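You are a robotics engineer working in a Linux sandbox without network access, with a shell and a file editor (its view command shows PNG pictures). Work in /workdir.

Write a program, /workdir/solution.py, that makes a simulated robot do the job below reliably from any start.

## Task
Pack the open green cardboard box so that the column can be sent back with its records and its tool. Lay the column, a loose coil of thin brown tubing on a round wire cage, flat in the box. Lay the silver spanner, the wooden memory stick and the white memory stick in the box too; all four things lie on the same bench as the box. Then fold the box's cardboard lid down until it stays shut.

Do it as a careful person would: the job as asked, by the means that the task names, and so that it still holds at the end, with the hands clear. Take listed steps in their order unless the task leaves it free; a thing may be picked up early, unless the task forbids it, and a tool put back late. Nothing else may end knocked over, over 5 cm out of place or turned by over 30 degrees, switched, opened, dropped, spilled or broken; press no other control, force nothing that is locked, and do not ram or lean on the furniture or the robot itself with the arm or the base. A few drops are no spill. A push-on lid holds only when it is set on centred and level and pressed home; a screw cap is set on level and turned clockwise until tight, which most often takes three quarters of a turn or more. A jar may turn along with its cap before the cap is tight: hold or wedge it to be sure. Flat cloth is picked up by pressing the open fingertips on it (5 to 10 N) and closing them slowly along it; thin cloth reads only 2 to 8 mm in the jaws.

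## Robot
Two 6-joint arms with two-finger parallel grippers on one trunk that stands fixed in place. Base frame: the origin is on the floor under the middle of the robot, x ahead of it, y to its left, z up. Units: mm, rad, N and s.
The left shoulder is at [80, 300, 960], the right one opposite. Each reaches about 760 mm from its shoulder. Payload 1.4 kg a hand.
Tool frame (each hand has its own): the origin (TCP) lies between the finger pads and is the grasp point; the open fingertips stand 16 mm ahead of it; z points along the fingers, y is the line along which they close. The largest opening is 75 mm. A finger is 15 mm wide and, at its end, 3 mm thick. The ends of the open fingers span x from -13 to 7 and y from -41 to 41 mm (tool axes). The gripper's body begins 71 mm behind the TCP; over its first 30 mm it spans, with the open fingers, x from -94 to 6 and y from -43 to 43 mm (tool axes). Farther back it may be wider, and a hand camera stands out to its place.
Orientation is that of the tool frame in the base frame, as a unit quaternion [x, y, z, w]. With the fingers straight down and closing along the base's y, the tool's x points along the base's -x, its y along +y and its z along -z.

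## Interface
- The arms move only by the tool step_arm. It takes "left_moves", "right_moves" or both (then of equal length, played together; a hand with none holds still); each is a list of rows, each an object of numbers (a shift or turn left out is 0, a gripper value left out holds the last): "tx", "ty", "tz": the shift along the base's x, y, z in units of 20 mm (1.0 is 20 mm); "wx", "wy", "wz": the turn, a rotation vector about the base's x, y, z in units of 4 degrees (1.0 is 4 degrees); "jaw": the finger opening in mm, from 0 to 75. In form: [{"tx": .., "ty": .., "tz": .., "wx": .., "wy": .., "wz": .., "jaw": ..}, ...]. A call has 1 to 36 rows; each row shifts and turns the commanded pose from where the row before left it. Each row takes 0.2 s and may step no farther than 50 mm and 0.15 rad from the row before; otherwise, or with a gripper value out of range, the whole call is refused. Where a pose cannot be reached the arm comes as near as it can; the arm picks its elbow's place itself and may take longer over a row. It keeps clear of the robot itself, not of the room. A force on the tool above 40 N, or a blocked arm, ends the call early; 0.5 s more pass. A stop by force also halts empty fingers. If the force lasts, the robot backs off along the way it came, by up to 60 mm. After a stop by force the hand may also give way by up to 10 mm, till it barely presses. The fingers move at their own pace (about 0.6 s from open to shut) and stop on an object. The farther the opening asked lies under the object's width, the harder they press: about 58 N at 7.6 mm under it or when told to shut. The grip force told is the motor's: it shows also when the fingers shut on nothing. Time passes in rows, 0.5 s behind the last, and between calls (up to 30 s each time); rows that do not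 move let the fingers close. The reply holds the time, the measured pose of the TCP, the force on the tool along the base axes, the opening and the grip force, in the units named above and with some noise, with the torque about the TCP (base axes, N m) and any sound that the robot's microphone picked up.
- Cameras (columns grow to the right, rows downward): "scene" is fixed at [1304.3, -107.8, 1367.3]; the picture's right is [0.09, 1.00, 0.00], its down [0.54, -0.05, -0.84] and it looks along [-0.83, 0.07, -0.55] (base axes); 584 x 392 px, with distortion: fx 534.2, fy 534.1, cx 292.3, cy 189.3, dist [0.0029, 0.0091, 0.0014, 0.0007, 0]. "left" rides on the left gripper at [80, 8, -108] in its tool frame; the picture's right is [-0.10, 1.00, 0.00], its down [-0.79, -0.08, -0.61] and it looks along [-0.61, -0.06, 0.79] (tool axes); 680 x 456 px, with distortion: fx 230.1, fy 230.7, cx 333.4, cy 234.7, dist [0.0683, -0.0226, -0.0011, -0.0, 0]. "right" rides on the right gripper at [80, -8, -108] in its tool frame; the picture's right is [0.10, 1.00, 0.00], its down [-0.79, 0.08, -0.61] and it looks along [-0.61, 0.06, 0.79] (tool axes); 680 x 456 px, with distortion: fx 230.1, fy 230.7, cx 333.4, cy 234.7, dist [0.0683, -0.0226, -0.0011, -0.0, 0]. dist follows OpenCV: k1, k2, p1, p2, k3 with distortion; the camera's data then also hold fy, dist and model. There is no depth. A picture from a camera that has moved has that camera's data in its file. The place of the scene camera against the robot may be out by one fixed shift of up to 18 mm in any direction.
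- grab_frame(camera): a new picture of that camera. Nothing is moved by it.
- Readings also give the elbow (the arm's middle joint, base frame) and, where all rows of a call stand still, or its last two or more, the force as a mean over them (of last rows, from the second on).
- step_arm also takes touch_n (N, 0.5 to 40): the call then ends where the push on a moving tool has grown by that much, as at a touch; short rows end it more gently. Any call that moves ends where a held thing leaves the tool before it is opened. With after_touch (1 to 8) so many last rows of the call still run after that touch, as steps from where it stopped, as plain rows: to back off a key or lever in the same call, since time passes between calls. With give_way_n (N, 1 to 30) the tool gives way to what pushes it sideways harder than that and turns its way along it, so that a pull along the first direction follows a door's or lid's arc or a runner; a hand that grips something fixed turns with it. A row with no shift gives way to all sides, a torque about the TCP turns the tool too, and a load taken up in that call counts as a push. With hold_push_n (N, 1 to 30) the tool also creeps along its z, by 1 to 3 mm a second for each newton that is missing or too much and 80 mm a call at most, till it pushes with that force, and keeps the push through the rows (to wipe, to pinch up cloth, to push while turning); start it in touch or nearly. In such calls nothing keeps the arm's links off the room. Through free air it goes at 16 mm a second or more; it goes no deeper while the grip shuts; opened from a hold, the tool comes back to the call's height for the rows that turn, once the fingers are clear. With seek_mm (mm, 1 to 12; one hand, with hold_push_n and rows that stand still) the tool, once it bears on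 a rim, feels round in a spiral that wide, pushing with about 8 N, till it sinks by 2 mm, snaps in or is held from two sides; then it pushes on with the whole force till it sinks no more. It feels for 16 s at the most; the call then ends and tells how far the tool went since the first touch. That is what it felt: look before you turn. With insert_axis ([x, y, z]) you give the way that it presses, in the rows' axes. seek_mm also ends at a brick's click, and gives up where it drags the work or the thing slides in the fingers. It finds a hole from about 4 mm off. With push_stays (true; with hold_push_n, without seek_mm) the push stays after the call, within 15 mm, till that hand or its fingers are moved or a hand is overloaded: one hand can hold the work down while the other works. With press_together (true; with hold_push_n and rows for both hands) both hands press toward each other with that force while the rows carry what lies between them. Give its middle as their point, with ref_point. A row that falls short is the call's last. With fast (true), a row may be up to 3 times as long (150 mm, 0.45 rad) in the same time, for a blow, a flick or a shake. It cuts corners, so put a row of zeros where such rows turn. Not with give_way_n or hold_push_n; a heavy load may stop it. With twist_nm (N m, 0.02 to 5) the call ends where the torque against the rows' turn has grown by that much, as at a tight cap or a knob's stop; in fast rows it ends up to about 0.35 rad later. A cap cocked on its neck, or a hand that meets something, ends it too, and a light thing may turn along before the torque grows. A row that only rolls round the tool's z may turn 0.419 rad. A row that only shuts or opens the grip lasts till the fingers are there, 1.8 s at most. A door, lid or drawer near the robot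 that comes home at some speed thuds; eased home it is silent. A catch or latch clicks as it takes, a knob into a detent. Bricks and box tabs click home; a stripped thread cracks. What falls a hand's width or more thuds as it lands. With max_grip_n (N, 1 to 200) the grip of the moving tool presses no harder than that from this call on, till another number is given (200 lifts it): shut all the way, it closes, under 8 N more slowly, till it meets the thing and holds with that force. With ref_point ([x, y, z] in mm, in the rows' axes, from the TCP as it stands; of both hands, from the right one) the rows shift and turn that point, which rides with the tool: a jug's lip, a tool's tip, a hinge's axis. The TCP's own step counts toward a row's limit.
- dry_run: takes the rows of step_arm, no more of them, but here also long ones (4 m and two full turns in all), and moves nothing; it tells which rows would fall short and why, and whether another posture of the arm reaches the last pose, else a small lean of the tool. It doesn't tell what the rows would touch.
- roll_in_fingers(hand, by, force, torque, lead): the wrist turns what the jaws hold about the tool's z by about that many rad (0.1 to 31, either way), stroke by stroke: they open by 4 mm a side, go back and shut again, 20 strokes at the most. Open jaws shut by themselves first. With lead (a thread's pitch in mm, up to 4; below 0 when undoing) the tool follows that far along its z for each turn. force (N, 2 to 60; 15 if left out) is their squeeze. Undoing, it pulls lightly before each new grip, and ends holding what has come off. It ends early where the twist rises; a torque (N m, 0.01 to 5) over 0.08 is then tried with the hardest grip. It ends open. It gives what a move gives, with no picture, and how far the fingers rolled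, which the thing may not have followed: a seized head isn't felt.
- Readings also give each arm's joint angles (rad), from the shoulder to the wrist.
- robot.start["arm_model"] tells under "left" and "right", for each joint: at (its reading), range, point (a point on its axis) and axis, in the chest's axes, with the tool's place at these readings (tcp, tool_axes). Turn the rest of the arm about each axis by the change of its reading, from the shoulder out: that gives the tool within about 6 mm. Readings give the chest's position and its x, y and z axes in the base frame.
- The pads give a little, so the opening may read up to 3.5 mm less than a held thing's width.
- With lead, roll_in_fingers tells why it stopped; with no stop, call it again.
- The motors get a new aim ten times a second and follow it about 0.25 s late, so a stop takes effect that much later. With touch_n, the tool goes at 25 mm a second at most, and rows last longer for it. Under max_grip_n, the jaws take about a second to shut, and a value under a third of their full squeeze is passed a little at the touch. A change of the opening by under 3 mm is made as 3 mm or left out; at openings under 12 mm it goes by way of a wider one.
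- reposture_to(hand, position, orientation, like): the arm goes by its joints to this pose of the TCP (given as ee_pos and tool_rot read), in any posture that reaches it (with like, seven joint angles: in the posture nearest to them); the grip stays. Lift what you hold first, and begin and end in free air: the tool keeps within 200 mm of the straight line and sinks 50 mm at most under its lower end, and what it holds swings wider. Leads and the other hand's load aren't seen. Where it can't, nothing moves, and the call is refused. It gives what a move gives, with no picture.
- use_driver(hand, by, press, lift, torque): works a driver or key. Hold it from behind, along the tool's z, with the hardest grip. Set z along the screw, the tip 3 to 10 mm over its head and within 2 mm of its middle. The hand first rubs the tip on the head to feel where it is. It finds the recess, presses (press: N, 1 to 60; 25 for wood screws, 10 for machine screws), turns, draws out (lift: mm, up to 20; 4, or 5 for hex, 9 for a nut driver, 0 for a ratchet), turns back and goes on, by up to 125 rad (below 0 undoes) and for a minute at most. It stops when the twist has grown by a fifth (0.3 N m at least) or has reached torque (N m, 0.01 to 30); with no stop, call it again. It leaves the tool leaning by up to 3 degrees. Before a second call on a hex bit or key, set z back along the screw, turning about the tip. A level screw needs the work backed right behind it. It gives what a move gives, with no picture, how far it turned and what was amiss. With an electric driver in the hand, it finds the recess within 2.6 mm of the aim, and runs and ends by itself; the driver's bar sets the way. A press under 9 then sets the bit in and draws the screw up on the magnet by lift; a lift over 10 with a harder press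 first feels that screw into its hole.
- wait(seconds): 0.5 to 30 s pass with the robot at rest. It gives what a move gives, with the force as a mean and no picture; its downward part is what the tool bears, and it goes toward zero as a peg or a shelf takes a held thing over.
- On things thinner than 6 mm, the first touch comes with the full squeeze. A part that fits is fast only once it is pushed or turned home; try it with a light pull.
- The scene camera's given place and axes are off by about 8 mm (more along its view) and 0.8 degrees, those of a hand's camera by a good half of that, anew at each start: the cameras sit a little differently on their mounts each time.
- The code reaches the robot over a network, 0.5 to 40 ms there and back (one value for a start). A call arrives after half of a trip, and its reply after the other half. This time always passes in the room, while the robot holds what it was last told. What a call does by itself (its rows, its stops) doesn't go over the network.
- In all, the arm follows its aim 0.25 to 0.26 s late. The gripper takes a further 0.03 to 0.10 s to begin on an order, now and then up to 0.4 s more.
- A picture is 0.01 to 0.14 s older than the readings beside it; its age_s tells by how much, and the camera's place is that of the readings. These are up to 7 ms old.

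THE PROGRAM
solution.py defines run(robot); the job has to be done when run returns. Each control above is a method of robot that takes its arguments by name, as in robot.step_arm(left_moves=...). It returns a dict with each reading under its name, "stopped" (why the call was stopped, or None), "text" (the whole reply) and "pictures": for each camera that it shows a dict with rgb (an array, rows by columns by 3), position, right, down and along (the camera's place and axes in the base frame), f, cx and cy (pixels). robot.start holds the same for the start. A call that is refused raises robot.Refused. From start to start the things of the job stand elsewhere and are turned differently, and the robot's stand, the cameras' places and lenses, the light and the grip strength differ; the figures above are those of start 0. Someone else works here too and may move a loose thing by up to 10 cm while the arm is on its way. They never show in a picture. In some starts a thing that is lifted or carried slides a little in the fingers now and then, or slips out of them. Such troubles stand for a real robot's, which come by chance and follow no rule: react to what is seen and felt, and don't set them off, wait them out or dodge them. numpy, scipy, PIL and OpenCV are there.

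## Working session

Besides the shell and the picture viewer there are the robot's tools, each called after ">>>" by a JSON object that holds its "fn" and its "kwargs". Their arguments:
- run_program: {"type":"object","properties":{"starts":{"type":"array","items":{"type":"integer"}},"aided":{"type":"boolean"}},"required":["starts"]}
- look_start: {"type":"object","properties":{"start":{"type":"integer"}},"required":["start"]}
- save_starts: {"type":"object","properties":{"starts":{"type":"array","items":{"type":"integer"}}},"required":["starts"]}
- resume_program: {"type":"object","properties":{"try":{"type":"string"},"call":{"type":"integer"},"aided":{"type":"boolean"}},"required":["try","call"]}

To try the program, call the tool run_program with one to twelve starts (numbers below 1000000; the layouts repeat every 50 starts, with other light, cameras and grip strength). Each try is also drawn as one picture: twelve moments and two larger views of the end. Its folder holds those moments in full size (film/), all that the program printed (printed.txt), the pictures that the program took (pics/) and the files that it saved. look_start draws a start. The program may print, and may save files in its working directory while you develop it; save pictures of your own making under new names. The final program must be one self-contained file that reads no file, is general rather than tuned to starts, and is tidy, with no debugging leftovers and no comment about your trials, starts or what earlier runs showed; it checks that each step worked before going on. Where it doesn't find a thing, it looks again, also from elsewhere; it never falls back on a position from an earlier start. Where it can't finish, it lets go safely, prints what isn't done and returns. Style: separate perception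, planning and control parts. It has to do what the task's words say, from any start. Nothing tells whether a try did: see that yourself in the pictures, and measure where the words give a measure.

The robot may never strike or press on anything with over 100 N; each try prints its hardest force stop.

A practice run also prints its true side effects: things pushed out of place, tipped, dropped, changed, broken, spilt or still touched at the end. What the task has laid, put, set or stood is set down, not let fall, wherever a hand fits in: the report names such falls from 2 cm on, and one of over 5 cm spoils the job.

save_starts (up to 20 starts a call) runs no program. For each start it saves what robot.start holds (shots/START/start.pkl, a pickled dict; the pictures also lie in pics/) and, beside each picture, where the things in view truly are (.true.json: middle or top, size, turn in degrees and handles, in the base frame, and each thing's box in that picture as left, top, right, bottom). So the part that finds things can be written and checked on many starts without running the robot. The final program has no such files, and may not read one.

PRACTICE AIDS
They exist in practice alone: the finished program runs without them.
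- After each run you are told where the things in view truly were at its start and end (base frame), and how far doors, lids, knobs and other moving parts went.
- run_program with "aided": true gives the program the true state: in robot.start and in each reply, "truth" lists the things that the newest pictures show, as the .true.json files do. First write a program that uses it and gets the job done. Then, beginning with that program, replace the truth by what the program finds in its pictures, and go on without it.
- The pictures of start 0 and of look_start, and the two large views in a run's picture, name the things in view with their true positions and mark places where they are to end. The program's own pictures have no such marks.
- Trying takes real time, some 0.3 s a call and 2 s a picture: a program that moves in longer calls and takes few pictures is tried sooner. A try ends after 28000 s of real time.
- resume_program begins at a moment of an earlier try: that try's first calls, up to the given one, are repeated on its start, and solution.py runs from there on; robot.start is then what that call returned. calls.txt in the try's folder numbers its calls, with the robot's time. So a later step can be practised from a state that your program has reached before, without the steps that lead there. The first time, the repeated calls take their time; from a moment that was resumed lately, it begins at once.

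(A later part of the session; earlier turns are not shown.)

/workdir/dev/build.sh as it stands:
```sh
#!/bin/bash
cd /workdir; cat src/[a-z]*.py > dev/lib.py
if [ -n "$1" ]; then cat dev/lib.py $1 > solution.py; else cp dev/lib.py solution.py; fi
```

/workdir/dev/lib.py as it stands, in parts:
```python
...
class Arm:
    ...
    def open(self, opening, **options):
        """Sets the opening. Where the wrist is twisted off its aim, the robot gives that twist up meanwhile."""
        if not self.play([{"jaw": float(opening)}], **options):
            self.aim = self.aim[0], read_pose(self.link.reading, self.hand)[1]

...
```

>>> {"fn": "run_program", "kwargs": {"starts": [644,601,44,694,744,651], "aided": true}}

```text
start 644: the program ran to its end; ended at 497 s after 318 calls; force stops 0; side effects: none; picture: runs/059_start644/film.png
truly, at the start (base frame, mm): capillary column middle [626.0, 362.0, 767.0], turned -149.0 degrees; column box top [562.0, 0.0, 753.0], turned 95.0 degrees; wooden memory stick middle [479.0, -241.0, 755.0], turned 2.0 degrees; white memory stick middle [630.0, -392.0, 754.0], turned -179.0 degrees; 10 mm spanner middle [721.0, -266.0, 753.0], turned 114.0 degrees; column box lid middle [474.0, -8.0, 955.0], turned to 79.9 degrees (shut 0.0, open 100.0); column box middle [562.0, 0.0, 799.0], turned 95.0 degrees
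truly, at the end (base frame, mm): capillary column middle [557.0, 48.0, 771.0], turned 128.0 degrees; column box top [568.0, -3.0, 753.0], turned 95.0 degrees; 10 mm spanner middle [583.0, -85.0, 757.0], turned 6.0 degrees; column box lid middle [568.0, -3.0, 849.0], turned to -0.0 degrees (shut 0.0, open 100.0)
truly, parts that move: column box lid turns from 0 (shut) to 100 (open) degrees: 79.9 at the start, -0 to 99.5 on the way, -0 at the end
Setback: the fingers have missed the spanner
The box is packed and shut.

start 601: the program ran to its end; ended at 604 s after 386 calls; force stops 0; side effects: none; picture: runs/059_start601/film.png
truly, at the start (base frame, mm): capillary column middle [610.0, 363.0, 767.0], turned -173.0 degrees; column box top [659.0, 25.0, 753.0], turned 85.0 degrees; wooden memory stick middle [445.0, -121.0, 755.0], turned 5.0 degrees; white memory stick middle [474.0, -374.0, 754.0], turned -26.0 degrees; 10 mm spanner middle [656.0, -248.0, 753.0], turned 105.0 degrees; column box lid middle [571.0, 32.0, 955.0], turned to 79.9 degrees (shut 0.0, open 100.0); column box middle [659.0, 25.0, 799.0], turned 85.0 degrees
truly, at the end (base frame, mm): capillary column middle [662.0, 68.0, 771.0], turned -65.0 degrees; column box top [661.0, 19.0, 753.0], turned 84.0 degrees; wooden memory stick middle [670.0, 45.0, 759.0], turned -177.0 degrees; 10 mm spanner middle [655.0, -58.0, 757.0], turned -7.0 degrees; column box lid middle [661.0, 19.0, 849.0], turned to -0.0 degrees (shut 0.0, open 100.0); microfibre cloth middle [563.0, -762.0, 753.0], its own corners [[464.0, -660.0, 753.0], [459.0, -854.0, 753.0], [655.0, -861.0, 753.0], [660.0, -666.0, 754.0]], 100% lying open
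truly, parts that move: column box lid turns from 0 (shut) to 100 (open) degrees: 79.9 at the start, -0 to 100 on the way, -0 at the end; vortex cup slides from 0 (shut) to 3 (open) mm: -0 at the start, -0 to -0 on the way, -0 at the end; vortex switch turns from -10 (shut) to 10 (open) degrees: -10 at the start, -10 to -10 on the way, -10 at the end
Setback: the spanner lies less handily than it did
Setback: the fingers have missed the spanner
Setback: the fingers have missed the spanner
The box is packed and shut.

start 44: the program ran to its end; ended at 510 s after 334 calls; force stops 0; side effects: none; picture: runs/059_start44/film.png
truly, at the start (base frame, mm): capillary column middle [626.0, 362.0, 767.0], turned -149.0 degrees; column box top [562.0, 0.0, 753.0], turned 95.0 degrees; wooden memory stick middle [479.0, -241.0, 755.0], turned 2.0 degrees; white memory stick middle [630.0, -392.0, 754.0], turned -179.0 degrees; 10 mm spanner middle [721.0, -266.0, 753.0], turned 114.0 degrees; column box lid middle [474.0, -8.0, 955.0], turned to 79.9 degrees (shut 0.0, open 100.0); column box middle [562.0, 0.0, 799.0], turned 95.0 degrees
truly, at the end (base frame, mm): column box lid middle [564.0, -1.0, 849.0], turned to -0.0 degrees (shut 0.0, open 100.0)
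truly, parts that move: column box lid turns from 0 (shut) to 100 (open) degrees: 79.9 at the start, -0 to 98.6 on the way, -0 at the end; vortex switch turns from -10 (shut) to 10 (open) degrees: -10 at the start, -10 to -10 on the way, -10 at the end
Setback: a place is out of the right arm's reach
Setback: the fingers have missed the spanner
The box is packed and shut.

start 694: the program ran to its end; ended at 506 s after 325 calls; force stops 0; side effects: none; picture: runs/059_start694/film.png
truly, at the start (base frame, mm): capillary column middle [626.0, 362.0, 767.0], turned -149.0 degrees; column box top [562.0, 0.0, 753.0], turned 95.0 degrees; wooden memory stick middle [479.0, -241.0, 755.0], turned 2.0 degrees; white memory stick middle [630.0, -392.0, 754.0], turned -179.0 degrees; 10 mm spanner middle [721.0, -266.0, 753.0], turned 114.0 degrees; column box lid middle [474.0, -8.0, 955.0], turned to 79.9 degrees (shut 0.0, open 100.0); column box middle [562.0, 0.0, 799.0], turned 95.0 degrees
truly, at the end (base frame, mm): column box lid middle [564.0, -4.0, 849.0], turned to -0.0 degrees (shut 0.0, open 100.0)
truly, parts that move: column box lid turns from 0 (shut) to 100 (open) degrees: 79.9 at the start, -0 to 100 on the way, -0 at the end; vortex cup slides from 0 (shut) to 3 (open) mm: -0 at the start, -0 to -0 on the way, -0 at the end
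Setback: the fingers have missed the spanner
The box is packed and shut.

start 744: the program ran to its end; ended at 495 s after 322 calls; force stops 0; side effects: none; picture: runs/059_start744/film.png
truly, at the start (base frame, mm): capillary column middle [626.0, 362.0, 767.0], turned -149.0 degrees; column box top [562.0, 0.0, 753.0], turned 95.0 degrees; wooden memory stick middle [479.0, -241.0, 755.0], turned 2.0 degrees; white memory stick middle [630.0, -392.0, 754.0], turned -179.0 degrees; 10 mm spanner middle [721.0, -266.0, 753.0], turned 114.0 degrees; column box lid middle [474.0, -8.0, 955.0], turned to 79.9 degrees (shut 0.0, open 100.0); column box middle [562.0, 0.0, 799.0], turned 95.0 degrees
truly, at the end (base frame, mm): capillary column middle [547.0, 49.0, 771.0], turned 91.0 degrees; wooden memory stick middle [551.0, -92.0, 760.0], turned 3.0 degrees; 10 mm spanner middle [575.0, -55.0, 757.0], turned 5.0 degrees; column box lid middle [562.0, -3.0, 849.0], turned to -0.0 degrees (shut 0.0, open 100.0)
truly, parts that move: column box lid turns from 0 (shut) to 100 (open) degrees: 79.9 at the start, -0 to 100 on the way, -0 at the end; vortex cup slides from 0 (shut) to 3 (open) mm: -0 at the start, -0 to -0 on the way, -0 at the end; vortex switch turns from -10 (shut) to 10 (open) degrees: -10 at the start, -10 to -10 on the way, -10 at the end
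Setback: the fingers have missed the spanner
The box is packed and shut.

start 651: the program ran to its end; ended at 420 s after 292 calls; force stops 0; side effects: none; picture: runs/059_start651/film.png
truly, at the start (base frame, mm): capillary column middle [610.0, 363.0, 767.0], turned -173.0 degrees; column box top [659.0, 25.0, 753.0], turned 85.0 degrees; wooden memory stick middle [445.0, -121.0, 755.0], turned 5.0 degrees; white memory stick middle [474.0, -374.0, 754.0], turned -26.0 degrees; 10 mm spanner middle [656.0, -248.0, 753.0], turned 105.0 degrees; column box lid middle [571.0, 32.0, 955.0], turned to 79.9 degrees (shut 0.0, open 100.0); column box middle [659.0, 25.0, 799.0], turned 85.0 degrees
truly, at the end (base frame, mm): white memory stick middle [663.0, -61.0, 758.0], turned -5.0 degrees; column box lid middle [662.0, 21.0, 849.0], turned to -0.0 degrees (shut 0.0, open 100.0); microfibre cloth middle [563.0, -762.0, 753.0], its own corners [[464.0, -660.0, 753.0], [459.0, -854.0, 753.0], [655.0, -861.0, 753.0], [660.0, -666.0, 754.0]], 100% lying open
truly, parts that move: column box lid turns from 0 (shut) to 100 (open) degrees: 79.9 at the start, -0 to 99.7 on the way, -0 at the end
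The box is packed and shut.
```

```bash
cd /workdir; dev/build.sh; cmp solution.py final_058.py && echo restored; for d in runs/059_*; do echo "=== $d"; awk '/pack spanner/{f=1} /pack wooden/{f=0} f' $d/trace.txt | grep -E "plan_transfer|touch_down|grip|SETBACK|is_there|spot spanner" | cut -c1-200; done
```

```text
restored
=== runs/059_start44
[  150 c87 p35]    spot spanner ['s', 'l', 'r'] 0.53 [ 897.4 -153.7] err [172.4 109.7] yaw 155
[  164 c91 p37]    spot spanner ['r'] 0.52 [ 900.8 -143.5] err [175.  119.4] yaw -24
[  177 c97 p39]    grip right p [ 463.9 -144.5  897.8] miss [ 0.  -0.1  0.9] F [-5.2, 2.2, -0.4] jaw 1.4
[  183 c103 p40]    plan_transfer 1718+37 grasp [13.3 55.  -1.4] -0.99 lay [-48.5 -43.8] [37.7 18.2  0.1]
[  191 c108 p42]    spot spanner ['r'] 0.54 [ 900.3 -145.4] err [177.3 118.7] yaw -24
[  191 c108 p42]    plan_transfer 1704+36 grasp [13.3 55.  -1.6] -1.00 lay [-49.4 -44.7] [38.9 18.8 -0.4]
[  191 c108 p42] SETBACK a place is out of the right arm's reach
[  199 c112 p45]    spot spanner ['s', 'l', 'r'] 0.51 [ 729.  -262.1] err [5.5 1.7] yaw -0
[  208 c115 p47]    spot spanner ['r'] 0.83 [ 723.5 -265.3] err [ 0.3 -1.4] yaw 1
[  229 c121 p49]    grip right p [ 591.5 -155.8  838.2] miss [-0.5  0.3  0.2] F [-2.5, -1.6, 1.1] jaw 2.8
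[  241 c132 p50]    plan_transfer 30+15 grasp [-23.9  45.9   0.8] 0.60 lay [-75.4 -11.5] [-70.6  -9.3   0.6]
[  247 c136 p52]    spot spanner ['r'] 0.88 [ 726.5 -269.4] err [ 4.  -4.3] yaw -0
[  247 c136 p52]    plan_transfer 33+14 grasp [-22.5  46.    0.8] 0.61 lay [-79.6 -11.7] [-69.4  -9.5   0.3]
[  252 c139 p54]    is_there [-2.5  5.5 -0. ]
[  266 c145 p54]    touch_down right p [ 716.  -249.5  769.1] miss [ 4.4  0.2 13.7] F [-5.6, 0.2, 4.7] jaw 58.4
[  267 c146 p54]    grip right p [ 721.9 -249.2  772.5] miss [10.3  0.5 17.1] F [-6.0, -0.6, 3.0] jaw 0.0
[  267 c146 p54] SETBACK the fingers have missed the spanner
[  278 c153 p57]    spot spanner ['s', 'l', 'r'] 0.49 [ 742.4 -250.4] err [6.5 2.6] yaw -0
[  284 c156 p59]    spot spanner ['r'] 0.76 [ 741.8 -258.4] err [ 5.8 -5.5] yaw -179
[  284 c156 p59]    plan_transfer 24+14 grasp [-12.5  46.5   0.8] -0.74 lay [-85.7  -7.3] [111.7   9.6  -0. ]
[  295 c160 p61]    spot spanner ['r'] 0.88 [ 741.2 -257.6] err [ 5.2 -4.7] yaw -0
[  295 c160 p61]    plan_transfer 25+14 grasp [-14.6  46.1   1. ] 0.99 lay [-88.3   0.6] [-68.3  -8.8  -0. ]
[  299 c163 p63]    is_there [-2.2  5.3 -0. ]
[  316 c171 p63]    touch_down right p [ 714.2 -233.   768. ] miss [-0.   0.  12.4] F [-10.7, -1.6, 5.7] jaw 48.6
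[  317 c172 p63]    grip right p [ 717.6 -236.9  768.7] miss [ 3.4 -3.9 13.1] F [-8.8, -1.4, 4.0] jaw 11.5
[  335 c185 p66]    touch_down right p [493.9 -59.8 784.7] miss [0.3 1.7 6.7] F [-0.2, -0.1, 4.0] jaw 11.2
[  342 c193 p68]    spot spanner ['r'] 0.72 [484.1 -38.7] err [ 1.6 -3.8] yaw -0
=== runs/059_start601
[  214 c137 p43]    spot spanner ['s', 'l', 'r'] 0.65 [ 659.6 -248.3] err [ 3.3 -1.2] yaw -1
[  214 c137 p43]    plan_transfer 18+12 grasp [-39.9  40.    0.6] 0.45 lay [-70.5 -21. ] [-79.4  -6.9   8.7]
[  238 c142 p45]    spot spanner ['r'] 0.89 [ 659.5 -245.9] err [3.4 1.3] yaw -0
[  238 c142 p45]    plan_transfer 18+12 grasp [-40.8  39.8   1. ] 0.45 lay [-71.8 -21. ] [-79.4  -6.8   8.3]
[  243 c145 p47]    is_there None
[  246 c148 p49]    spot spanner ['r'] 0.84 [ 758.6 -250.6] err [ 3.6 -2.4] yaw 0
[  246 c148 p49]    plan_transfer 99+20 grasp [-12.8  53.1   0.5] 0.99 lay [-86.2   4.4] [-79.7 -10.9   1.8]
[  246 c148 p49] SETBACK the spanner lies less handily than it did
[  251 c152 p52]    spot spanner ['s', 'l', 'r'] 0.70 [ 759.2 -249.1] err [ 4.9 -0.4] yaw -0
[  251 c152 p52]    plan_transfer 101+22 grasp [-13.6  53.3   0.8] 0.86 lay [-89.5   0.9] [-80.7  -7.5  -1.4]
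[  259 c155 p54]    spot spanner ['r'] 0.77 [ 760.7 -249.4] err [ 6.3 -0.8] yaw 1
[  259 c155 p54]    plan_transfer 100+20 grasp [-12.6  53.3   1.1] 0.86 lay [-88.7   0.9] [-79.6  -7.3   0.5]
[  265 c158 p56]    is_there [-6.5 -0.8 -0. ]
[  284 c167 p56]    touch_down right p [ 738.9 -226.2  766.8] miss [ 2.3 -0.3 12.3] F [-7.7, -0.9, 5.6] jaw 75.0
[  285 c168 p56]    grip right p [ 744.7 -229.2  770.2] miss [ 8.  -3.3 15.8] F [-7.4, -1.5, 4.0] jaw 0.0
[  285 c168 p56] SETBACK the fingers have missed the spanner
[  297 c175 p59]    spot spanner ['s', 'l', 'r'] 0.71 [ 773.5 -245.7] err [4.2 1.2] yaw 0
[  297 c175 p59]    plan_transfer 59+19 grasp [-2.5 50.3  0.9] 1.00 lay [-62.7   3.2] [-82.5 -11.1   6.4]
[  306 c178 p61]    spot spanner ['r'] 0.79 [ 774.1 -246. ] err [4.7 0.8] yaw 1
[  306 c178 p61]    plan_transfer 60+18 grasp [-2.5 50.5  1.2] 1.00 lay [-64.8   3.2] [-80.5 -10.7   7.2]
[  311 c181 p63]    is_there [-2.7 -3.2 -0. ]
[  326 c188 p63]    touch_down right p [ 744.2 -229.5  767.4] miss [ 4.5  0.4 12.5] F [-8.9, -0.6, 3.8] jaw 52.8
[  328 c189 p63]    grip right p [ 749.1 -229.   771. ] miss [ 9.4  0.9 16.1] F [1.3, 1.0, 2.6] jaw 0.0
[  328 c189 p63] SETBACK the fingers have missed the spanner
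[  339 c196 p66]    spot spanner ['s', 'l', 'r'] 0.47 [ 789.4 -235.8] err [5.1 0.1] yaw -3
[  346 c199 p68]    spot spanner ['r'] 0.78 [ 789.3 -235.8] err [ 4.7 -0.4] yaw -0
[  346 c199 p68]    plan_transfer 64+19 grasp [ 2.1 51.6  1.4] 1.00 lay [-84.2   3.6] [-79.2 -10.7   2. ]
[  350 c202 p70]    spot spanner ['r'] 0.82 [ 788.8 -236.3] err [ 4.2 -1. ] yaw -0
[  350 c202 p70]    plan_transfer 62+19 grasp [ 3.3 51.8  1.2] 1.00 lay [-84.4   3.8] [-79.2 -10.7   2.2]
[  356 c205 p72]    is_there [-5. -2. -0.]
[  367 c210 p72]    touch_down right p [ 754.4 -234.7  765.8] miss [ 4.2 -0.2  7.1] F [-7.5, -0.6, 3.2] jaw 40.0
[  368 c211 p72]    grip right p [ 755.2 -234.7  766.1] miss [ 5.  -0.2  7.4] F [-0.2, 0.5, 2.0] jaw 11.2
[  402 c232 p75]    touch_down right p [504.6  50.6 790.2] miss [3.1 3.1 9. ] F [-2.5, -2.6, 3.5] jaw 11.2
[  409 c240 p77]    spot spanner ['r'] 0.72 [501.8  76.6] err [-0.2 -3. ] yaw 0
=== runs/059_start644
[  138 c78 p30]    spot spanner ['s', 'l', 'r'] 0.57 [ 726.8 -263.7] err [ 1.2 -0.4] yaw -2
[  151 c82 p32]    spot spanner ['r'] 0.67 [ 726.3 -268.3] err [ 0.2 -5.1] yaw 0
[  186 c90 p34]    grip right p [ 453.6 -144.4 1017.8] miss [-0.4  0.7 -0.5] F [-2.3, 0.0, -0.2] jaw 1.5
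[  215 c110 p37]    grip right p [ 611.5 -124.9  837.9] miss [ 1.1  0.2 -0.1] F [-0.7, -0.2, -0.3] jaw 2.7
[  225 c119 p38]    plan_transfer 34+14 grasp [-22.3  46.    1.2] 0.85 lay [-80.3  -4.1] [-68.8  -9.2  -0.1]
[  232 c123 p40]    spot spanner ['r'] 0.91 [ 727.1 -268.8] err [ 2.2 -4.5] yaw -1
[  232 c123 p40]    plan_transfer 36+14 grasp [-23.   46.1   1.1] 0.85 lay [-83.9  -4.2] [-68.8  -9.2  -0.1]
[  237 c126 p42]    is_there [-4.2  4.1 -0. ]
[  253 c133 p42]    touch_down right p [ 710.2 -242.1  768.3] miss [ 2.6  1.1 12.8] F [-9.0, -0.4, 4.9] jaw 59.1
[  254 c134 p42]    grip right p [ 717.3 -244.   771.9] miss [ 9.7 -0.8 16.4] F [-6.6, -0.9, 4.0] jaw 0.0
[  254 c134 p42] SETBACK the fingers have missed the spanner
[  265 c141 p45]    spot spanner ['s', 'l', 'r'] 0.00 None 
[  271 c144 p47]    spot spanner ['r'] 0.63 [ 742.4 -259.4] err [ 0.3 -1.6] yaw -5
[  271 c144 p47]    plan_transfer 26+14 grasp [-14.2  46.3   1.1] 0.87 lay [-78.8  -2.7] [-69.9  -9.1   0.2]
[  276 c147 p49]    spot spanner ['r'] 0.81 [ 741.7 -260.9] err [-0.5 -3. ] yaw 2
[  276 c147 p49]    plan_transfer 21+13 grasp [-13.8  45.6   1.1] 0.89 lay [-83.7  -3.2] [-68.4  -8.8  -0.1]
[  282 c150 p51]    is_there [-2.4  1.8 -0. ]
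[  298 c157 p51]    touch_down right p [ 719.2 -242.1  767.8] miss [ 5.8  0.1 12.2] F [-2.3, 0.8, 3.6] jaw 45.6
[  299 c158 p51]    grip right p [ 722.4 -242.4  769.8] miss [ 9.  -0.2 14.2] F [-0.5, 0.6, 3.4] jaw 10.8
[  318 c172 p54]    touch_down right p [496.4 -60.2 780.9] miss [-0.6  1.   3.4] F [-2.7, -1.5, 2.5] jaw 11.1
[  326 c180 p56]    spot spanner ['r'] 0.68 [488.6 -39.7] err [ 0.4 -3.6] yaw -1
=== runs/059_start651
[  168 c98 p35]    spot spanner ['s', 'l', 'r'] 0.60 [ 655.9 -247.8] err [-1.8 -1.5] yaw 1
[  203 c107 p37]    grip right p [ 458.9  -34.9 1045.8] miss [ 0.3  1.9 -0.6] F [5.0, -0.1, 3.7] jaw 1.6
[  217 c121 p38]    plan_transfer 15+22 grasp [-44.4  43.2   1.5] 0.55 lay [-63.4 -55. ] [-150.1  -10.7   11.1]
[  226 c126 p40]    spot spanner ['r'] 0.90 [ 660.3 -252. ] err [ 1.6 -6.4] yaw -1
[  226 c126 p40]    plan_transfer 16+19 grasp [-45.5  42.6   1.6] 0.41 lay [-63.8 -64.8] [-142.7   -8.3    8.4]
[  231 c130 p42]    is_there [-1.7  5.  -0. ]
[  237 c136 p42]    touch_down right p [ 652.  -234.7  769.3] miss [ 0.6  0.4 13.3] F [-3.4, 1.1, 5.3] jaw 49.6
[  239 c137 p42]    grip right p [ 656.3 -235.8  769.8] miss [ 4.9 -0.7 13.8] F [2.3, 1.7, 2.5] jaw 9.6
[  257 c154 p45]    touch_down right p [615.  -31.5 784.1] miss [2.6 0.9 4.4] F [-5.3, -2.9, 3.0] jaw 9.6
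[  267 c163 p47]    spot spanner ['r'] 0.91 [631.2 -17. ] err [2.2 5.5] yaw -0
=== runs/059_start694
[  141 c80 p30]    spot spanner ['s', 'l', 'r'] 0.63 [ 723.  -262.9] err [0.3 1.9] yaw 2
[  181 c86 p32]    grip right p [ 445.6 -145.5 1017.1] miss [ 0.4  0.1 -0.4] F [3.0, -2.1, 2.6] jaw 1.6
[  205 c105 p35]    grip right p [ 519.8 -141.5  838.2] miss [1.5 0.7 0.2] F [-4.2, -0.5, 0.1] jaw 2.8
[  215 c116 p36]    plan_transfer 30+14 grasp [-22.2  45.7   1.1] 0.63 lay [-82.8 -11.5] [-69.5  -9.1   0.6]
[  222 c121 p38]    spot spanner ['r'] 0.90 [ 724.9 -266.4] err [6.3 0.3] yaw -1
[  222 c121 p38]    plan_transfer 34+14 grasp [-22.2  46.1   1.2] 0.63 lay [-79.3 -11.4] [-69.5  -9.4   0.3]
[  227 c124 p40]    is_there [-2.3  3.1 -0. ]
[  244 c132 p40]    touch_down right p [ 712.3 -246.   768.9] miss [ 3.1  0.6 13.4] F [-7.1, -0.6, 4.9] jaw 61.2
[  246 c133 p40]    grip right p [ 717.9 -248.6  772.3] miss [ 8.6 -2.  16.8] F [-5.1, -0.5, 3.9] jaw 0.0
[  246 c133 p40] SETBACK the fingers have missed the spanner
[  257 c140 p43]    spot spanner ['s', 'l', 'r'] 0.57 [ 732.4 -260.2] err [2.9 3.6] yaw 2
[  264 c143 p45]    spot spanner ['r'] 0.85 [ 736.7 -260.6] err [7.2 3.2] yaw -1
[  264 c143 p45]    plan_transfer 16+14 grasp [-12.4  45.4   0.8] 0.74 lay [-78.9  -8.2] [-69.3  -9.    0.1]
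[  269 c146 p47]    spot spanner ['r'] 0.86 [ 736.5 -259.9] err [7.  3.9] yaw 1
[  269 c146 p47]    plan_transfer 15+13 grasp [-12.4  45.    0.7] 0.77 lay [-79.   -7.4] [-69.5  -8.8  -0.1]
[  274 c149 p49]    is_there [-2.8 -1.1 -0. ]
[  287 c156 p49]    touch_down right p [ 711.1 -248.4  768.9] miss [ 3.5  0.3 13.2] F [-8.0, -0.3, 4.6] jaw 42.0
[  288 c157 p49]    grip right p [ 712.8 -251.   769. ] miss [ 5.2 -2.3 13.3] F [-2.5, 0.5, 3.6] jaw 10.8
[  306 c173 p52]    touch_down right p [500.  -59.3 785.8] miss [1.1 1.6 8.8] F [1.2, -0.3, 3.1] jaw 10.8
[  313 c180 p54]    spot spanner ['r'] 0.65 [492.5 -41.5] err [-0.5 -2.9] yaw 0
=== runs/059_start744
[  147 c82 p32]    spot spanner ['s', 'l', 'r'] 0.72 [ 725.7 -265.7] err [ 1.2 -1.5] yaw 0
[  186 c89 p34]    grip right p [ 462.7 -144.3  892.4] miss [-0.5  0.7 -4.5] F [0.3, -1.3, -0.1] jaw 1.6
[  191 c95 p35]    plan_transfer 37+19 grasp [-17.4  45.9   0.9] 0.67 lay [-52.6 -69.5] [-113.5   -8.7    8.8]
[  201 c100 p37]    spot spanner ['r'] 0.85 [ 728.6 -266.3] err [ 6.6 -0.1] yaw -1
[  201 c100 p37]    plan_transfer 39+20 grasp [-20.1  46.7   0.9] 0.61 lay [-53.7 -68.6] [-113.9   -8.6    9.5]
[  210 c105 p39]    is_there [-4.2  1.7 -0. ]
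[  224 c111 p39]    touch_down right p [ 712.6 -247.5  770.7] miss [ 1.8  0.6 15.3] F [-6.4, 0.2, 4.8] jaw 61.5
[  225 c112 p39]    grip right p [ 721.  -247.9  775.1] miss [10.3  0.1 19.6] F [-6.1, -0.8, 4.6] jaw 0.0
[  225 c112 p39] SETBACK the fingers have missed the spanner
[  236 c119 p42]    spot spanner ['s', 'l', 'r'] 0.68 [ 741.1 -256.5] err [ 3.9 -1.7] yaw 180
[  256 c124 p44]    grip right p [ 591.1 -157.3  831.7] miss [-1.7  0.2 -6.3] F [-8.1, -1.8, 0.1] jaw 2.8
[  268 c135 p45]    plan_transfer 26+14 grasp [-11.2  45.9   0.5] -0.83 lay [-77.8  -4.6] [109.4   9.2  -0.9]
[  276 c140 p47]    spot spanner ['r'] 0.79 [ 736.6 -257.8] err [ 1.5 -2.6] yaw 2
[  276 c140 p47]    plan_transfer 22+14 grasp [-16.3  45.8   1. ] 0.93 lay [-55.6  -1.8] [-69.2  -8.3   5.9]
[  281 c143 p49]    is_there [-1.4  2.8 -0. ]
[  302 c153 p49]    touch_down right p [ 709.7 -236.8  767.9] miss [ 0.4 -0.7 12.4] F [-4.9, 0.1, 4.7] jaw 45.9
[  303 c154 p49]    grip right p [ 714.3 -236.3  769.6] miss [ 5.  -0.2 14.1] F [-2.1, 1.2, 3.2] jaw 11.5
[  320 c167 p52]    touch_down right p [524.4 -52.3 786. ] miss [0.4 0.  4.2] F [1.2, -0.1, 2.5] jaw 11.1
[  326 c174 p54]    spot spanner ['r'] 0.73 [519.3 -28.8] err [ 1.1 -4. ] yaw -1
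```

```bash
cd /workdir; grep -E "spot|SETBACK|pack |plan_stage|swing_lid|slide_leg" runs/059_start44/trace.txt | head -40 | cut -c1-170; sed -n '/^def work_area/,/^def /p;/^def find_thing/,/^def /p' solution.py; sed -n '/    def locate/,/    def travel/p' solution.py; grep -n "LIKENESS" solution.py
```

```text
[   37 c21 p12]    spot column ['s', 'l', 'r', 'l', 'l', 'r', 'r'] 0.76 [631.7 364.8] err [7.1 0.7] yaw -4
[   37 c21 p12]    spot wooden memory stick ['s', 'l', 'r', 'l', 'l', 'r', 'r'] 0.82 [ 479.5 -242. ] err [-3.  -1.8] yaw -3
[   37 c21 p12]    spot spanner ['s', 'l', 'r', 'l', 'l', 'r', 'r'] 0.55 [ 727.3 -265.5] err [ 2.6 -2.3] yaw -1
[   37 c21 p12]    spot white memory stick ['s', 'l', 'r', 'l', 'l', 'r', 'r'] 0.67 [ 632.6 -393. ] err [-2.1 -3.1] yaw 7
[   37 c24 p15]    spot column ['s', 'l', 'r'] 0.71 [632.  364.2] err [7.2 0.1] yaw -4
[   37 c24 p15]    spot wooden memory stick ['s', 'l', 'r'] 0.00 None 
[   37 c24 p15]    spot spanner ['s', 'l', 'r'] 0.53 [ 728.5 -262.1] err [4.4 1.1] yaw 0
[   37 c24 p15]    spot white memory stick ['s', 'l', 'r'] 0.66 [ 630.8 -392.9] err [-3.2 -3.1] yaw -0
[   52 c27 p17]    spot spanner ['r'] 0.80 [ 726.1 -266.1] err [ 1.7 -3.1] yaw -1
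[   52 c27 p17] pack column
[   52 c30 p20]    spot column ['s', 'l', 'r'] 0.72 [631.7 364.2] err [ 6.9 -0.3] yaw -4
[   52 c30 p20]    spot wooden memory stick ['s', 'l', 'r'] 0.53 [ 480.4 -253.1] err [ -1.8 -13.5] yaw 176
[   52 c30 p20]    spot spanner ['s', 'l', 'r'] 0.75 [ 726.1 -265. ] err [ 1.7 -2.3] yaw -1
[   52 c30 p20]    spot white memory stick ['s', 'l', 'r'] 0.65 [ 632.8 -391.7] err [-1.5 -2.2] yaw -1
[   52 c30 p20]    plan_stage left (0.5, 1) 18
[   52 c30 p20] swing_lid 1.710422666954443
[  112 c51 p25]    spot column ['l'] 0.78 [628.2 366. ] err [3.5 1.6] yaw 2
[  150 c84 p32]    spot column ['l'] 0.64 [551.3  51.8] err [-1.6  0.3] yaw 0
[  150 c84 p32] pack spanner
[  150 c87 p35]    spot wooden memory stick ['s', 'l', 'r'] 0.50 [ 479.7 -241.9] err [-3.1 -1.9] yaw 21
[  150 c87 p35]    spot spanner ['s', 'l', 'r'] 0.53 [ 897.4 -153.7] err [172.4 109.7] yaw 155
[  150 c87 p35]    spot white memory stick ['s', 'l', 'r'] 0.65 [ 631.2 -393.1] err [-3.6 -3.1] yaw -0
[  164 c91 p37]    spot spanner ['r'] 0.52 [ 900.8 -143.5] err [175.  119.4] yaw -24
[  164 c91 p37]    plan_stage right None 1762
[  164 c91 p37] slide_leg right [564.6   1.8  75.5  97.4]
[  191 c108 p42]    spot spanner ['r'] 0.54 [ 900.3 -145.4] err [177.3 118.7] yaw -24
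[  191 c108 p42] SETBACK a place is out of the right arm's reach
[  199 c109 p42] pack spanner
[  199 c112 p45]    spot wooden memory stick ['s', 'l', 'r'] 0.55 [ 483.3 -251.5] err [  1.8 -12.8] yaw 180
[  199 c112 p45]    spot spanner ['s', 'l', 'r'] 0.51 [ 729.  -262.1] err [5.5 1.7] yaw -0
[  199 c112 p45]    spot white memory stick ['s', 'l', 'r'] 0.58 [ 629.8 -391.3] err [-2.6 -1.5] yaw 1
[  208 c115 p47]    spot spanner ['r'] 0.83 [ 723.5 -265.3] err [ 0.3 -1.4] yaw 1
[  208 c115 p47]    plan_stage right None 55
[  208 c115 p47] slide_leg right [563.5   4.2  20.9  98. ]
[  247 c136 p52]    spot spanner ['r'] 0.88 [ 726.5 -269.4] err [ 4.  -4.3] yaw -0
[  267 c146 p54] SETBACK the fingers have missed the spanner
[  278 c150 p54] pack spanner
[  278 c153 p57]    spot wooden memory stick ['s', 'l', 'r'] 0.57 [ 481.8 -252.7] err [  1.9 -12.9] yaw 178
[  278 c153 p57]    spot spanner ['s', 'l', 'r'] 0.49 [ 742.4 -250.4] err [6.5 2.6] yaw -0
[  278 c153 p57]    spot white memory stick ['s', 'l', 'r'] 0.66 [ 630.8 -392.7] err [-0.  -1.8] yaw -1
def work_area(front):
    return np.array([[front - CAGE_OUTER, -600.0], [front + WORK_DEPTH, 620.0]])


def around(centre, reach):
def find_thing(kind, views, world, area, rng):
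    """The thing of this kind in an area, or None. The world's things are not taken for it."""
    pose, score = top_view_for(kind, views, world, area).find(kind, rng)
    if score < TEMPLATES[kind].threshold:
        return None
    centre = np.array([*pose[:2], (FLOOR_Z if world.box.holds(pose) else BENCH_Z) + kind.size[2] / 2])
    yaw = tag_direction(views, replace(world, front=0), centre) if kind is COLUMN else pose[2]
    return Thing(kind, centre, yaw, score)


def misplacement(thing, views, world, rng):
    def locate(self, kind):
        """Makes sure where a thing lies, so that neither a hand nor the box runs into it."""
        if not (self.seek(kind) and self.inspect(kind, 40)):
            raise Setback(f"the {kind.name} is not to be found")

    # ---- moving about

    def travel(self, hand, goal, jaw=None, halt=False):
1927:PLAIN_LIKENESS = 0.58                   # what is seen less plainly gets a close look before the box is moved for it
1956:            if kind not in self.things or self.things[kind].likeness < PLAIN_LIKENESS:
2180:            if (inside or self.things[kind].likeness < PLAIN_LIKENESS) and not self.inspect(kind, 40):
```

```bash
cd /workdir/dev; cat logs.py; ls; sed -n '/^def likeness/,/^def /p' ../solution.py
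```

```text
from lib import *
import pickle,glob,sys
NAMES = {COLUMN: 'capillary column', SPANNER: '10 mm spanner', WOODEN_STICK: 'wooden memory stick', WHITE_STICK: 'white memory stick'}
BYNAME={k.name:k for k in KINDS}
def tbox(th):
    l, b = th.get('column box lid'), th.get('column box')
    return Box(b['centre'][0], b['centre'][1], b['yaw'] * DEG, l['now'] * DEG)
def tt(th,kind):
    t = th.get(NAMES[kind])
    return t and Thing(kind, np.array(t['centre'], float), (t['yaw'] + (0 if 'spanner' in t['name'] else 90)) * DEG)
class Run:
    def __init__(s,name):
        s.dir='/workdir/runs/'+name;s.log,s.start=pickle.load(open(s.dir+'/log.pkl','rb'))
    def rgb(s,n): return cv2.imdecode(s.log[n-1][1]['rgb'],1)
    def view(s,n,after=True):
        cam,pic,reading,th,mean,cov,loads,things=s.log[n-1]
        if after and n<len(s.log): mean,cov=s.log[n][4:6]
        E=Eyes(s.start);E.calibration.mean,E.calibration.cov=mean.copy(),cov.copy();E.mount_known=set(HANDS);E.box_known=True
        for c,p,*_ in s.log[:n]:
            if c==cam and ('white' not in p):
                p['white']=bench_colour(dict(p,rgb=cv2.imdecode(p['rgb'],1)))
            if c==cam and p['white'] is not None: E.whites[cam]=p['white']
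        L={h:Load(BYNAME[k],hold,None,None,None).balls for h,(k,hold) in loads.items()}
        s.E,s.th,s.things=E,th,{BYNAME[k]:Thing(BYNAME[k],*v) for k,v in things.items()}
        return E.view(cam,dict(pic,rgb=s.rgb(n)),reading,L)
def sheet(ims,cols,path,scale=1):
    h=max(i.shape[0] for i in ims);w=max(i.shape[1] for i in ims)
    ims=[np.pad(i,((0,h-i.shape[0]),(0,w-i.shape[1]),(0,0))) for i in ims]
    ims+=[0*ims[0]]*(-len(ims)%cols)
    im=np.vstack([np.hstack(ims[k:k+cols]) for k in range(0,len(ims),cols)])
    cv2.imwrite(path,cv2.resize(im,None,fx=scale,fy=scale,interpolation=cv2.INTER_AREA)[...,::-1])
if __name__=='__main__':
    r=Run(sys.argv[1]);ims=[]
    for n in sys.argv[2:]:
        im=r.rgb(int(n)).copy();cv2.putText(im,n,(5,20),0,.7,(255,255,0),2);ims.append(im)
    sheet(ims,2 if len(ims)<=4 else 3,'/workdir/view/s.png',1 if len(ims)<=4 else .75)
audit.py
box1.py
box2.py
box3.py
box4.py
box5.py
build.sh
c_tmp.py
cal1.py
cal2.py
cal3.py
cal4.py
camerr.py
col1.py
crop1.py
ctl_stats.py
dbg.py
dbg_drop.py
det0.py
det1.py
det2.py
ed.py
equiv.py
exp2.py
exp3.py
exp4.py
exp5.py
exp_base.py
feas.py
feas2.py
feas3.py
feas4.py
feas5.py
feas6.out
feas6.py
feas6_old.py
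feas7.py
feas8.py
feas9.py
fr1.py
fr2.py
front.pkl
holds.py
holds2.py
inbox.py
kin0.py
lab1.py
lab2.pkl
lab2.py
lib.py
lib_old.py
lint.py
logs.py
ov1.py
ov2.py
ov3.py
p1.py
redo.py
sheet.py
t1.py
t2.py
t3.py
t4.py
t5.py
t6.py
t7.py
tag.pkl
truth.py
views.pkl
x1.py
x10.py
x11.pkl
x11.py
x12.py
x13.py
x14.py
x2.py
x3.py
x4.py
x5.py
x6.py
x7.py
x8.py
x9.py
y1.py
y10.py
y11.py
y2.py
y3.py
y4.py
y5.py
y6.py
y7.py
y8.py
y8a.out
y8b.out
y9.py
z1.py
z10.py
z11.py
z12.py
z13.py
z14.py
z15.py
z16.out
z16.py
z17.py
z17a.pkl
z17b.pkl
z18.py
z19.py
z2.pkl
z2.py
z3.py
z4.py
z5.py
z6.py
z7.py
z8.py
z9.py
```

```bash
cd /workdir/dev; OMP_NUM_THREADS=1 python logs.py 059_start44 33 37 42 47; cd ..; sed -n '/    def seek/,/    def locate/p' solution.py; grep -n "WORK_DEPTH" solution.py; sed -n '/^def top_view_for/,/^def /p' solution.py; sed -n '/^class TopView/,/^def top_view_for/p' solution.py; grep -n -A12 "^TEMPLATES" solution.py
```

```text
    def seek(self, kind):
        """Whether a thing is found: near where it was, else anywhere on the bench, else by a look from other places."""
        views = [self.look_at_scene()] + [self.look_from(hand) for hand in HANDS]
        known = [each for each in SEEK_ORDER if each in self.things]
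        loose = [each for each in known if each is kind or not self.box.holds(self.things[each].centre)]
        seen = [each for each in loose if self.spot_near(each, views, MOVED_AT_MOST)]
        if kind in seen or (kind in known and self.inspect(kind, MOVED_AT_MOST)):
            return True
        if self.spot(kind, views, work_area(self.front)):
            return True
        for hand in sorted(HANDS, reverse=kind is not COLUMN):
            for x, y in ((self.box.x, self.box.y * SIDES[hand]), *LOOKOUTS):
                points = corners((x - 50, x + 50), np.array([y - 50, y + 50]) * SIDES[hand], [FLOOR_Z + 5])
                if self.spot(kind, [self.peer(hand, points, 260)], work_area(self.front)):
                    return True
        self.mistaken.clear()
        return False

    def locate(self, kind):
27:WORK_DEPTH, GEAR_HEIGHT = 405.0, 100.0  # behind so deep a strip of the bench stands other equipment
744:    return np.array([[front - CAGE_OUTER, -600.0], [front + WORK_DEPTH, 620.0]])
1144:    gear = outside(world.front + WORK_DEPTH - centres[..., 0], centres[..., 2] - BENCH_Z - GEAR_HEIGHT)
1636:    blocked = swept[..., 0].max((1, 2)) > max(world.front + WORK_DEPTH - 20, swept[0, 0, :, 0].max() + 3)
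def top_view_for(kind, views, world, area):
    """Beyond the bench's edge only the column's colour is told from the floor's."""
    world = replace(world, front=world.front - CAGE_OUTER) if kind is COLUMN else world
    return TopView(views, world, area, BENCH_Z + TEMPLATES[kind].height)


def find_thing(kind, views, world, area, rng):
class TopView:
    """What some views show of a level plane, but for the known things: how much each spot has of each look.

    The maps' rows run along x; their last layer tells what was seen at all."""

    STEP = 1.5

    def __init__(self, views, world, area, height):
        self.low, self.box, self.height = area[0], world.box, height
        xs, ys = (np.arange(a, b, self.STEP, dtype=np.float32) for a, b in area.T)
        shape = len(xs), len(ys)
        self.points = np.stack([*np.meshgrid(xs, ys, indexing="ij"), np.full(shape, height, np.float32)], -1)
        self.in_box = self.box.holds(self.points)
        looks, weights = np.zeros((*shape, 5), np.float32), np.zeros(shape, np.float32)
        for view in views:
            eye, (pixels, seen) = view.pose[0], in_sight(view, self.box, self.points)
            seen &= self.in_box | (self.points[..., 0] > world.front)
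            for thing in world.things:
                near = seen & (np.abs(self.points - thing.centre).max(-1) < thing.kind.size[0])
                seen[near] = ~self.covered(thing, eye, self.points[near])
            if seen[::4, ::4].sum() > 20:
                weight = seen * (view.lens.focal[0] * (eye[2] - height) / np.sum((self.points - eye) ** 2, -1)) ** 2
                looks += weight[..., None] * self.looks_of(sample(view.colour, pixels), seen)
                weights += weight
        self.maps = np.dstack([looks / np.maximum(weights, 1e-9)[..., None], weights > 0]).astype(np.float32)

    def covered(self, thing, eye, points):
        """Whether the eye sees a thing in the direction of points."""
        shares = (thing.ground + np.array([0, 0.5, 1]) * thing.kind.size[2] - self.height) / (eye[2] - self.height)
        return thing_distance(thing, points + shares[:, None, None] * (eye - points)).min(0) < 4

    def looks_of(self, colour, seen):
        red, green, blue = np.moveaxis(cv2.GaussianBlur(colour, (0, 0), 0.7), -1, 0)
        light = np.log(0.3 * red + 0.6 * green + 0.1 * blue + 0.03)
        tint = (blue - 0.75 * green - 0.25 * red) / (green + 0.05)
        verdure = (green - 0.7 * red - 0.3 * blue) / (green + 0.03)
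        ground_light, ground_tint, ground_verdure = (
            local_median(values, seen, int(66 / self.STEP)) for values in (light, tint, verdure))
        lighter, bluer = light - ground_light, tint - ground_tint
        not_card = ramp(verdure / np.maximum(ground_verdure, 0.04), 0.75, 0.45)
        grey = ramp(tint, 0.16, 0.1) * ramp(tint, -0.12, -0.06) * ramp(np.abs(red - green) / (green + 0.05), 0.2, 0.1)
        white = np.clip(bluer / 0.045 + np.clip(lighter / 0.2, -1.2, 0.8), 0, 1) * ramp(light, -1.5, -1.0)
        metal = np.clip(np.maximum(np.abs(lighter) / 0.25, bluer / 0.05) - 0.15, 0, 1)
        white = grey * np.where(self.in_box, not_card * ramp(lighter, 0.1, 0.4), white)
        metal = grey * np.where(self.in_box, not_card, metal)
        on_bench = ramp(ground_light, -0.9, -0.6) * ramp(ground_tint, 0.035, 0.02)
        plain = ramp(np.abs(bluer), 0.05, 0.02) * ramp(np.abs(lighter + 0.1), 0.6, 0.25) * on_bench
        return np.dstack([orangeness(red, green, blue), white, metal, white * metal, plain])

    def read(self, look, points, poses):
        """For each pose (x, y, yaw): the mean look over those of the points that are seen, and their share."""
        world = points @ transposed(turn(2, poses[:, 2])[:, :2, :2]) + poses[:, None, :2]
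        pixels = ((world - self.low) / self.STEP)[..., ::-1].astype(np.float32)
        layers = (np.ascontiguousarray(self.maps[..., k]) for k in (look, -1))
        value, seen = (cv2.remap(layer, pixels, None, cv2.INTER_LINEAR).mean(1) for layer in layers)
        return value / np.maximum(seen, 0.3), seen

    def scores(self, template, poses):
        parts, shares = np.stack([self.read(look, points, poses) for look, _, points in template.parts], 1)
        weights = np.array([weight for _, weight, _ in template.parts])
        main = [k for k, part in enumerate(template.parts) if part[1] == weights.max()]
        strips = np.array([self.read(template.parts[0][0], points, poses)[0] for points in template.strips])
        score = 0.7 * weights @ parts + 0.3 * parts[main].min(0) - 0.7 * strips.mean(0) - 0.3 * strips.max(0)
        plain = np.sort([self.read(PLAIN, points, poses)[0] for points in template.strips], axis=0)
        if template.parts[0][0] == ORANGE:
            alone = 0.5 + 0.5 * plain[-1]
        else:
            alone = ramp(0.15 * plain[0] + 0.85 * plain[1:].mean(0), 0.2, 0.85)
        return score * np.where(self.box.holds(poses), 1, alone) * np.minimum(weights @ shares / 0.7, 1)

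    def best_near(self, kind, pose, rng):
        template, span = TEMPLATES[kind], np.array([10, 10, 15 * DEG])
        pose, cost = refine(lambda poses: -self.scores(template, poses), pose[None], pose - span, pose + span, rng, 7)
        return pose, -cost

    def find(self, kind, rng):
        """The pose (x, y, yaw) at which the maps are most like the thing, and its score."""
        template = TEMPLATES[kind]
        look = self.maps[..., template.parts[0][0]]
        if kind is COLUMN:
            spots, yaws = self.points[::4, ::4].reshape(-1, 3), [0]
        else:
            plain = np.where(self.in_box, 1, cv2.blur(self.maps[..., PLAIN], (25, 25)))
            merit = (cv2.GaussianBlur(look, (0, 0), 2) * plain)[::3, ::3].ravel()
            spots, yaws = self.points[::3, ::3].reshape(-1, 3)[np.argsort(-merit)[:1200]], np.arange(36) * 10 * DEG
        poses = np.vstack([spots * [1, 1, 0] + [0, 0, yaw] for yaw in yaws])
        scores = np.concatenate([self.scores(template, poses[k:k + 20000]) for k in range(0, len(poses), 20000)])
        found = []
        for _ in range(3):
            first = poses[np.argmax(scores)]
            found.append(self.best_near(kind, first, rng))
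            scores[(np.linalg.norm(poses[:, :2] - first[:2], axis=1) < 25) & (np.cos(poses[:, 2] - first[2]) > 0)] = -1
        return max(found, key=lambda pair: pair[1])


def tag_direction(views, world, centre):
    """The direction from the column's centre to its tag."""
    top = TopView(views, world, around(centre, CAGE_OUTER), centre[2] + CAGE_HEIGHT / 2)
    poses = centre * [1, 1, 0] + corners([0], [0], np.arange(120) * 3 * DEG)
    tag, beside = (top.read(LABEL, patch(x0, x1, 2 - TAG_HALF, TAG_HALF - 2), poses)[0]
                   for x0, x1 in ((TAG_INNER + 3, CAGE_INNER - 3), (TAG_INNER - 11, TAG_INNER - 5)))
    return poses[np.argmax(tag - 0.5 * beside), 2]


def top_view_for(kind, views, world, area):
775:TEMPLATES = {
776-    COLUMN: Template(
777-        height=17, threshold=0.35,
778-        parts=[(ORANGE, 0.25, np.vstack([arc(r, 48)[k * 12:k * 12 + 12] for r in (72, 74, 76)])) for k in range(4)],
779-        strips=[arc(40, 24), arc(105, 48)]),
780-    SPANNER: Template(
781-        height=4, threshold=0.45,
782-        parts=[(METAL, 0.25, patch(-52, -2, -3, 3, 3)), (METAL, 0.25, patch(2, 50, -3, 3, 3)),
783-               (METAL, 0.25, arc(5.5, 8, -62)), (METAL, 0.25, np.vstack([patch(52, 64, y, y) for y in (-7, 7)]))],
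784-        strips=[patch(-48, 42, 8, 12, 4), patch(-48, 42, -12, -8, 4), patch(-82, -75, -4, 4), patch(75, 82, -4, 4)]),
785-    WOODEN_STICK: Template(
786-        height=9, threshold=0.5,
787-        parts=[(ORANGE, 0.45, patch(-30, -8, -8.5, 8.5)), (ORANGE, 0.45, patch(-4, 18, -8.5, 8.5)),
```

View /workdir/view/s.png

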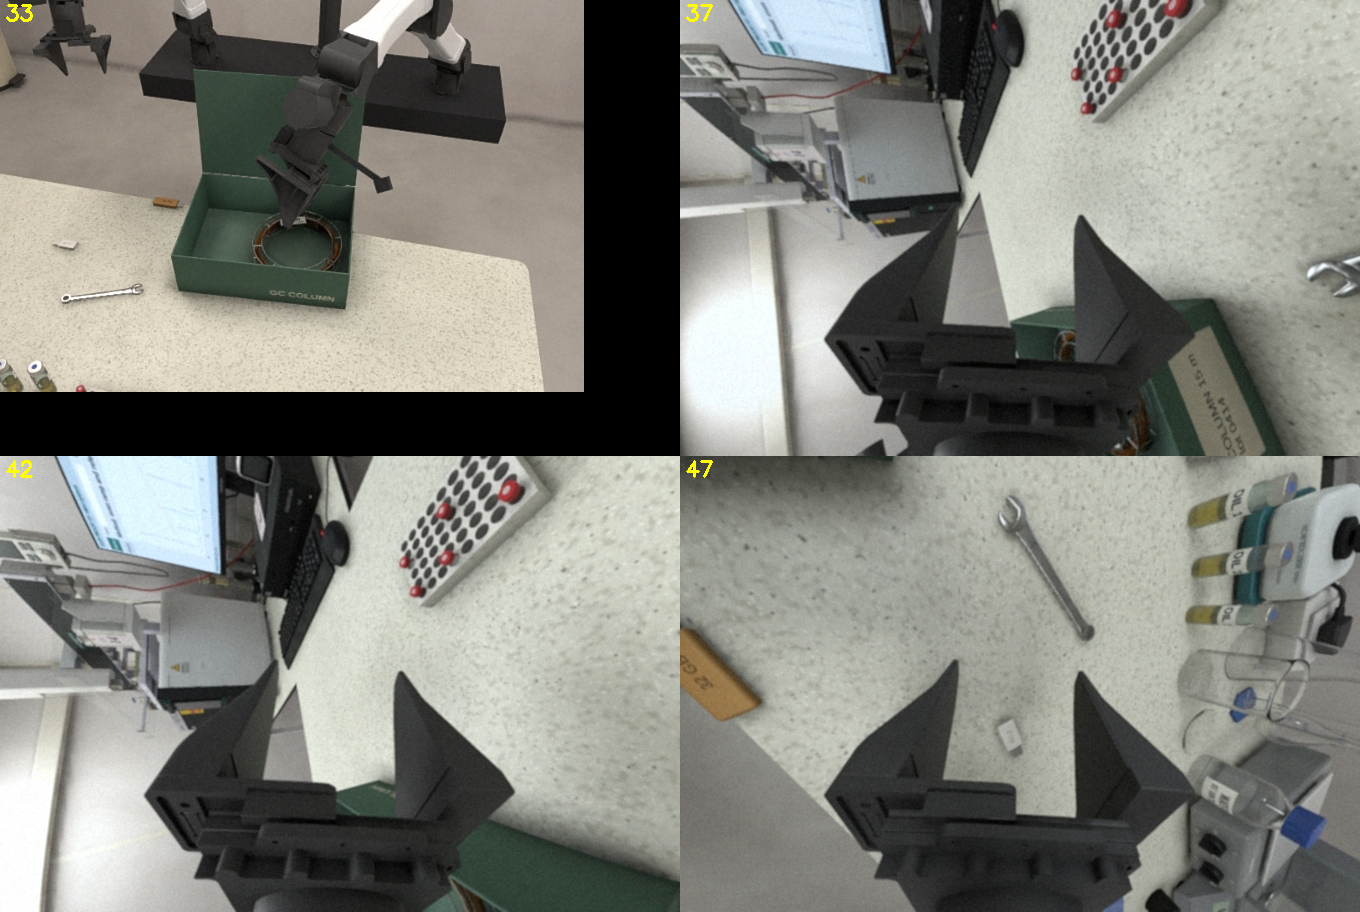

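```bash
cd /workdir; python - <<'EOF'
import glob,re,numpy as np
n=0
for f in sorted(glob.glob('runs/04[4-9]_*/trace.txt')+glob.glob('runs/05*_*/trace.txt')):
    n+=1
    for l in open(f):
        m=re.search(r'spot (.*?) (\[.*?\]) ([\d.]+) \[(.*?)\] err \[(.*?)\]',l)
        if m:
            e=np.array(m[5].split(),float)
            if np.linalg.norm(e)>45: print(f.split('/')[1], l.strip()[:130])
print(n)
EOF
grep -n "TopView(\|top_view_for(\|tag_direction(\|front=" src/*.py
```

```text
052_start421 [  238 c140 p42]    spot spanner ['r'] 0.59 [451.1  78. ] err [-13.9  44.1] yaw -7
052_start422 [  275 c177 p55]    spot wooden memory stick ['s', 'l', 'r'] 0.91 [549.6 227.4] err [27.3 69.4] yaw 135
059_start44 [  150 c87 p35]    spot spanner ['s', 'l', 'r'] 0.53 [ 897.4 -153.7] err [172.4 109.7] yaw 155
059_start44 [  164 c91 p37]    spot spanner ['r'] 0.52 [ 900.8 -143.5] err [175.  119.4] yaw -24
059_start44 [  191 c108 p42]    spot spanner ['r'] 0.54 [ 900.3 -145.4] err [177.3 118.7] yaw -24
54
src/d2_things.py:204:def tag_direction(views, world, centre):
src/d2_things.py:206:    top = TopView(views, world, around(centre, CAGE_OUTER), centre[2] + CAGE_HEIGHT / 2)
src/d2_things.py:213:def top_view_for(kind, views, world, area):
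src/d2_things.py:215:    world = replace(world, front=world.front - CAGE_OUTER) if kind is COLUMN else world
src/d2_things.py:216:    return TopView(views, world, area, BENCH_Z + TEMPLATES[kind].height)
src/d2_things.py:221:    pose, score = top_view_for(kind, views, world, area).find(kind, rng)
src/d2_things.py:225:    yaw = tag_direction(views, replace(world, front=0), centre) if kind is COLUMN else pose[2]
src/d2_things.py:232:    top = top_view_for(kind, views, world, around(thing.centre, 60 + kind.size[0] / 2))
```

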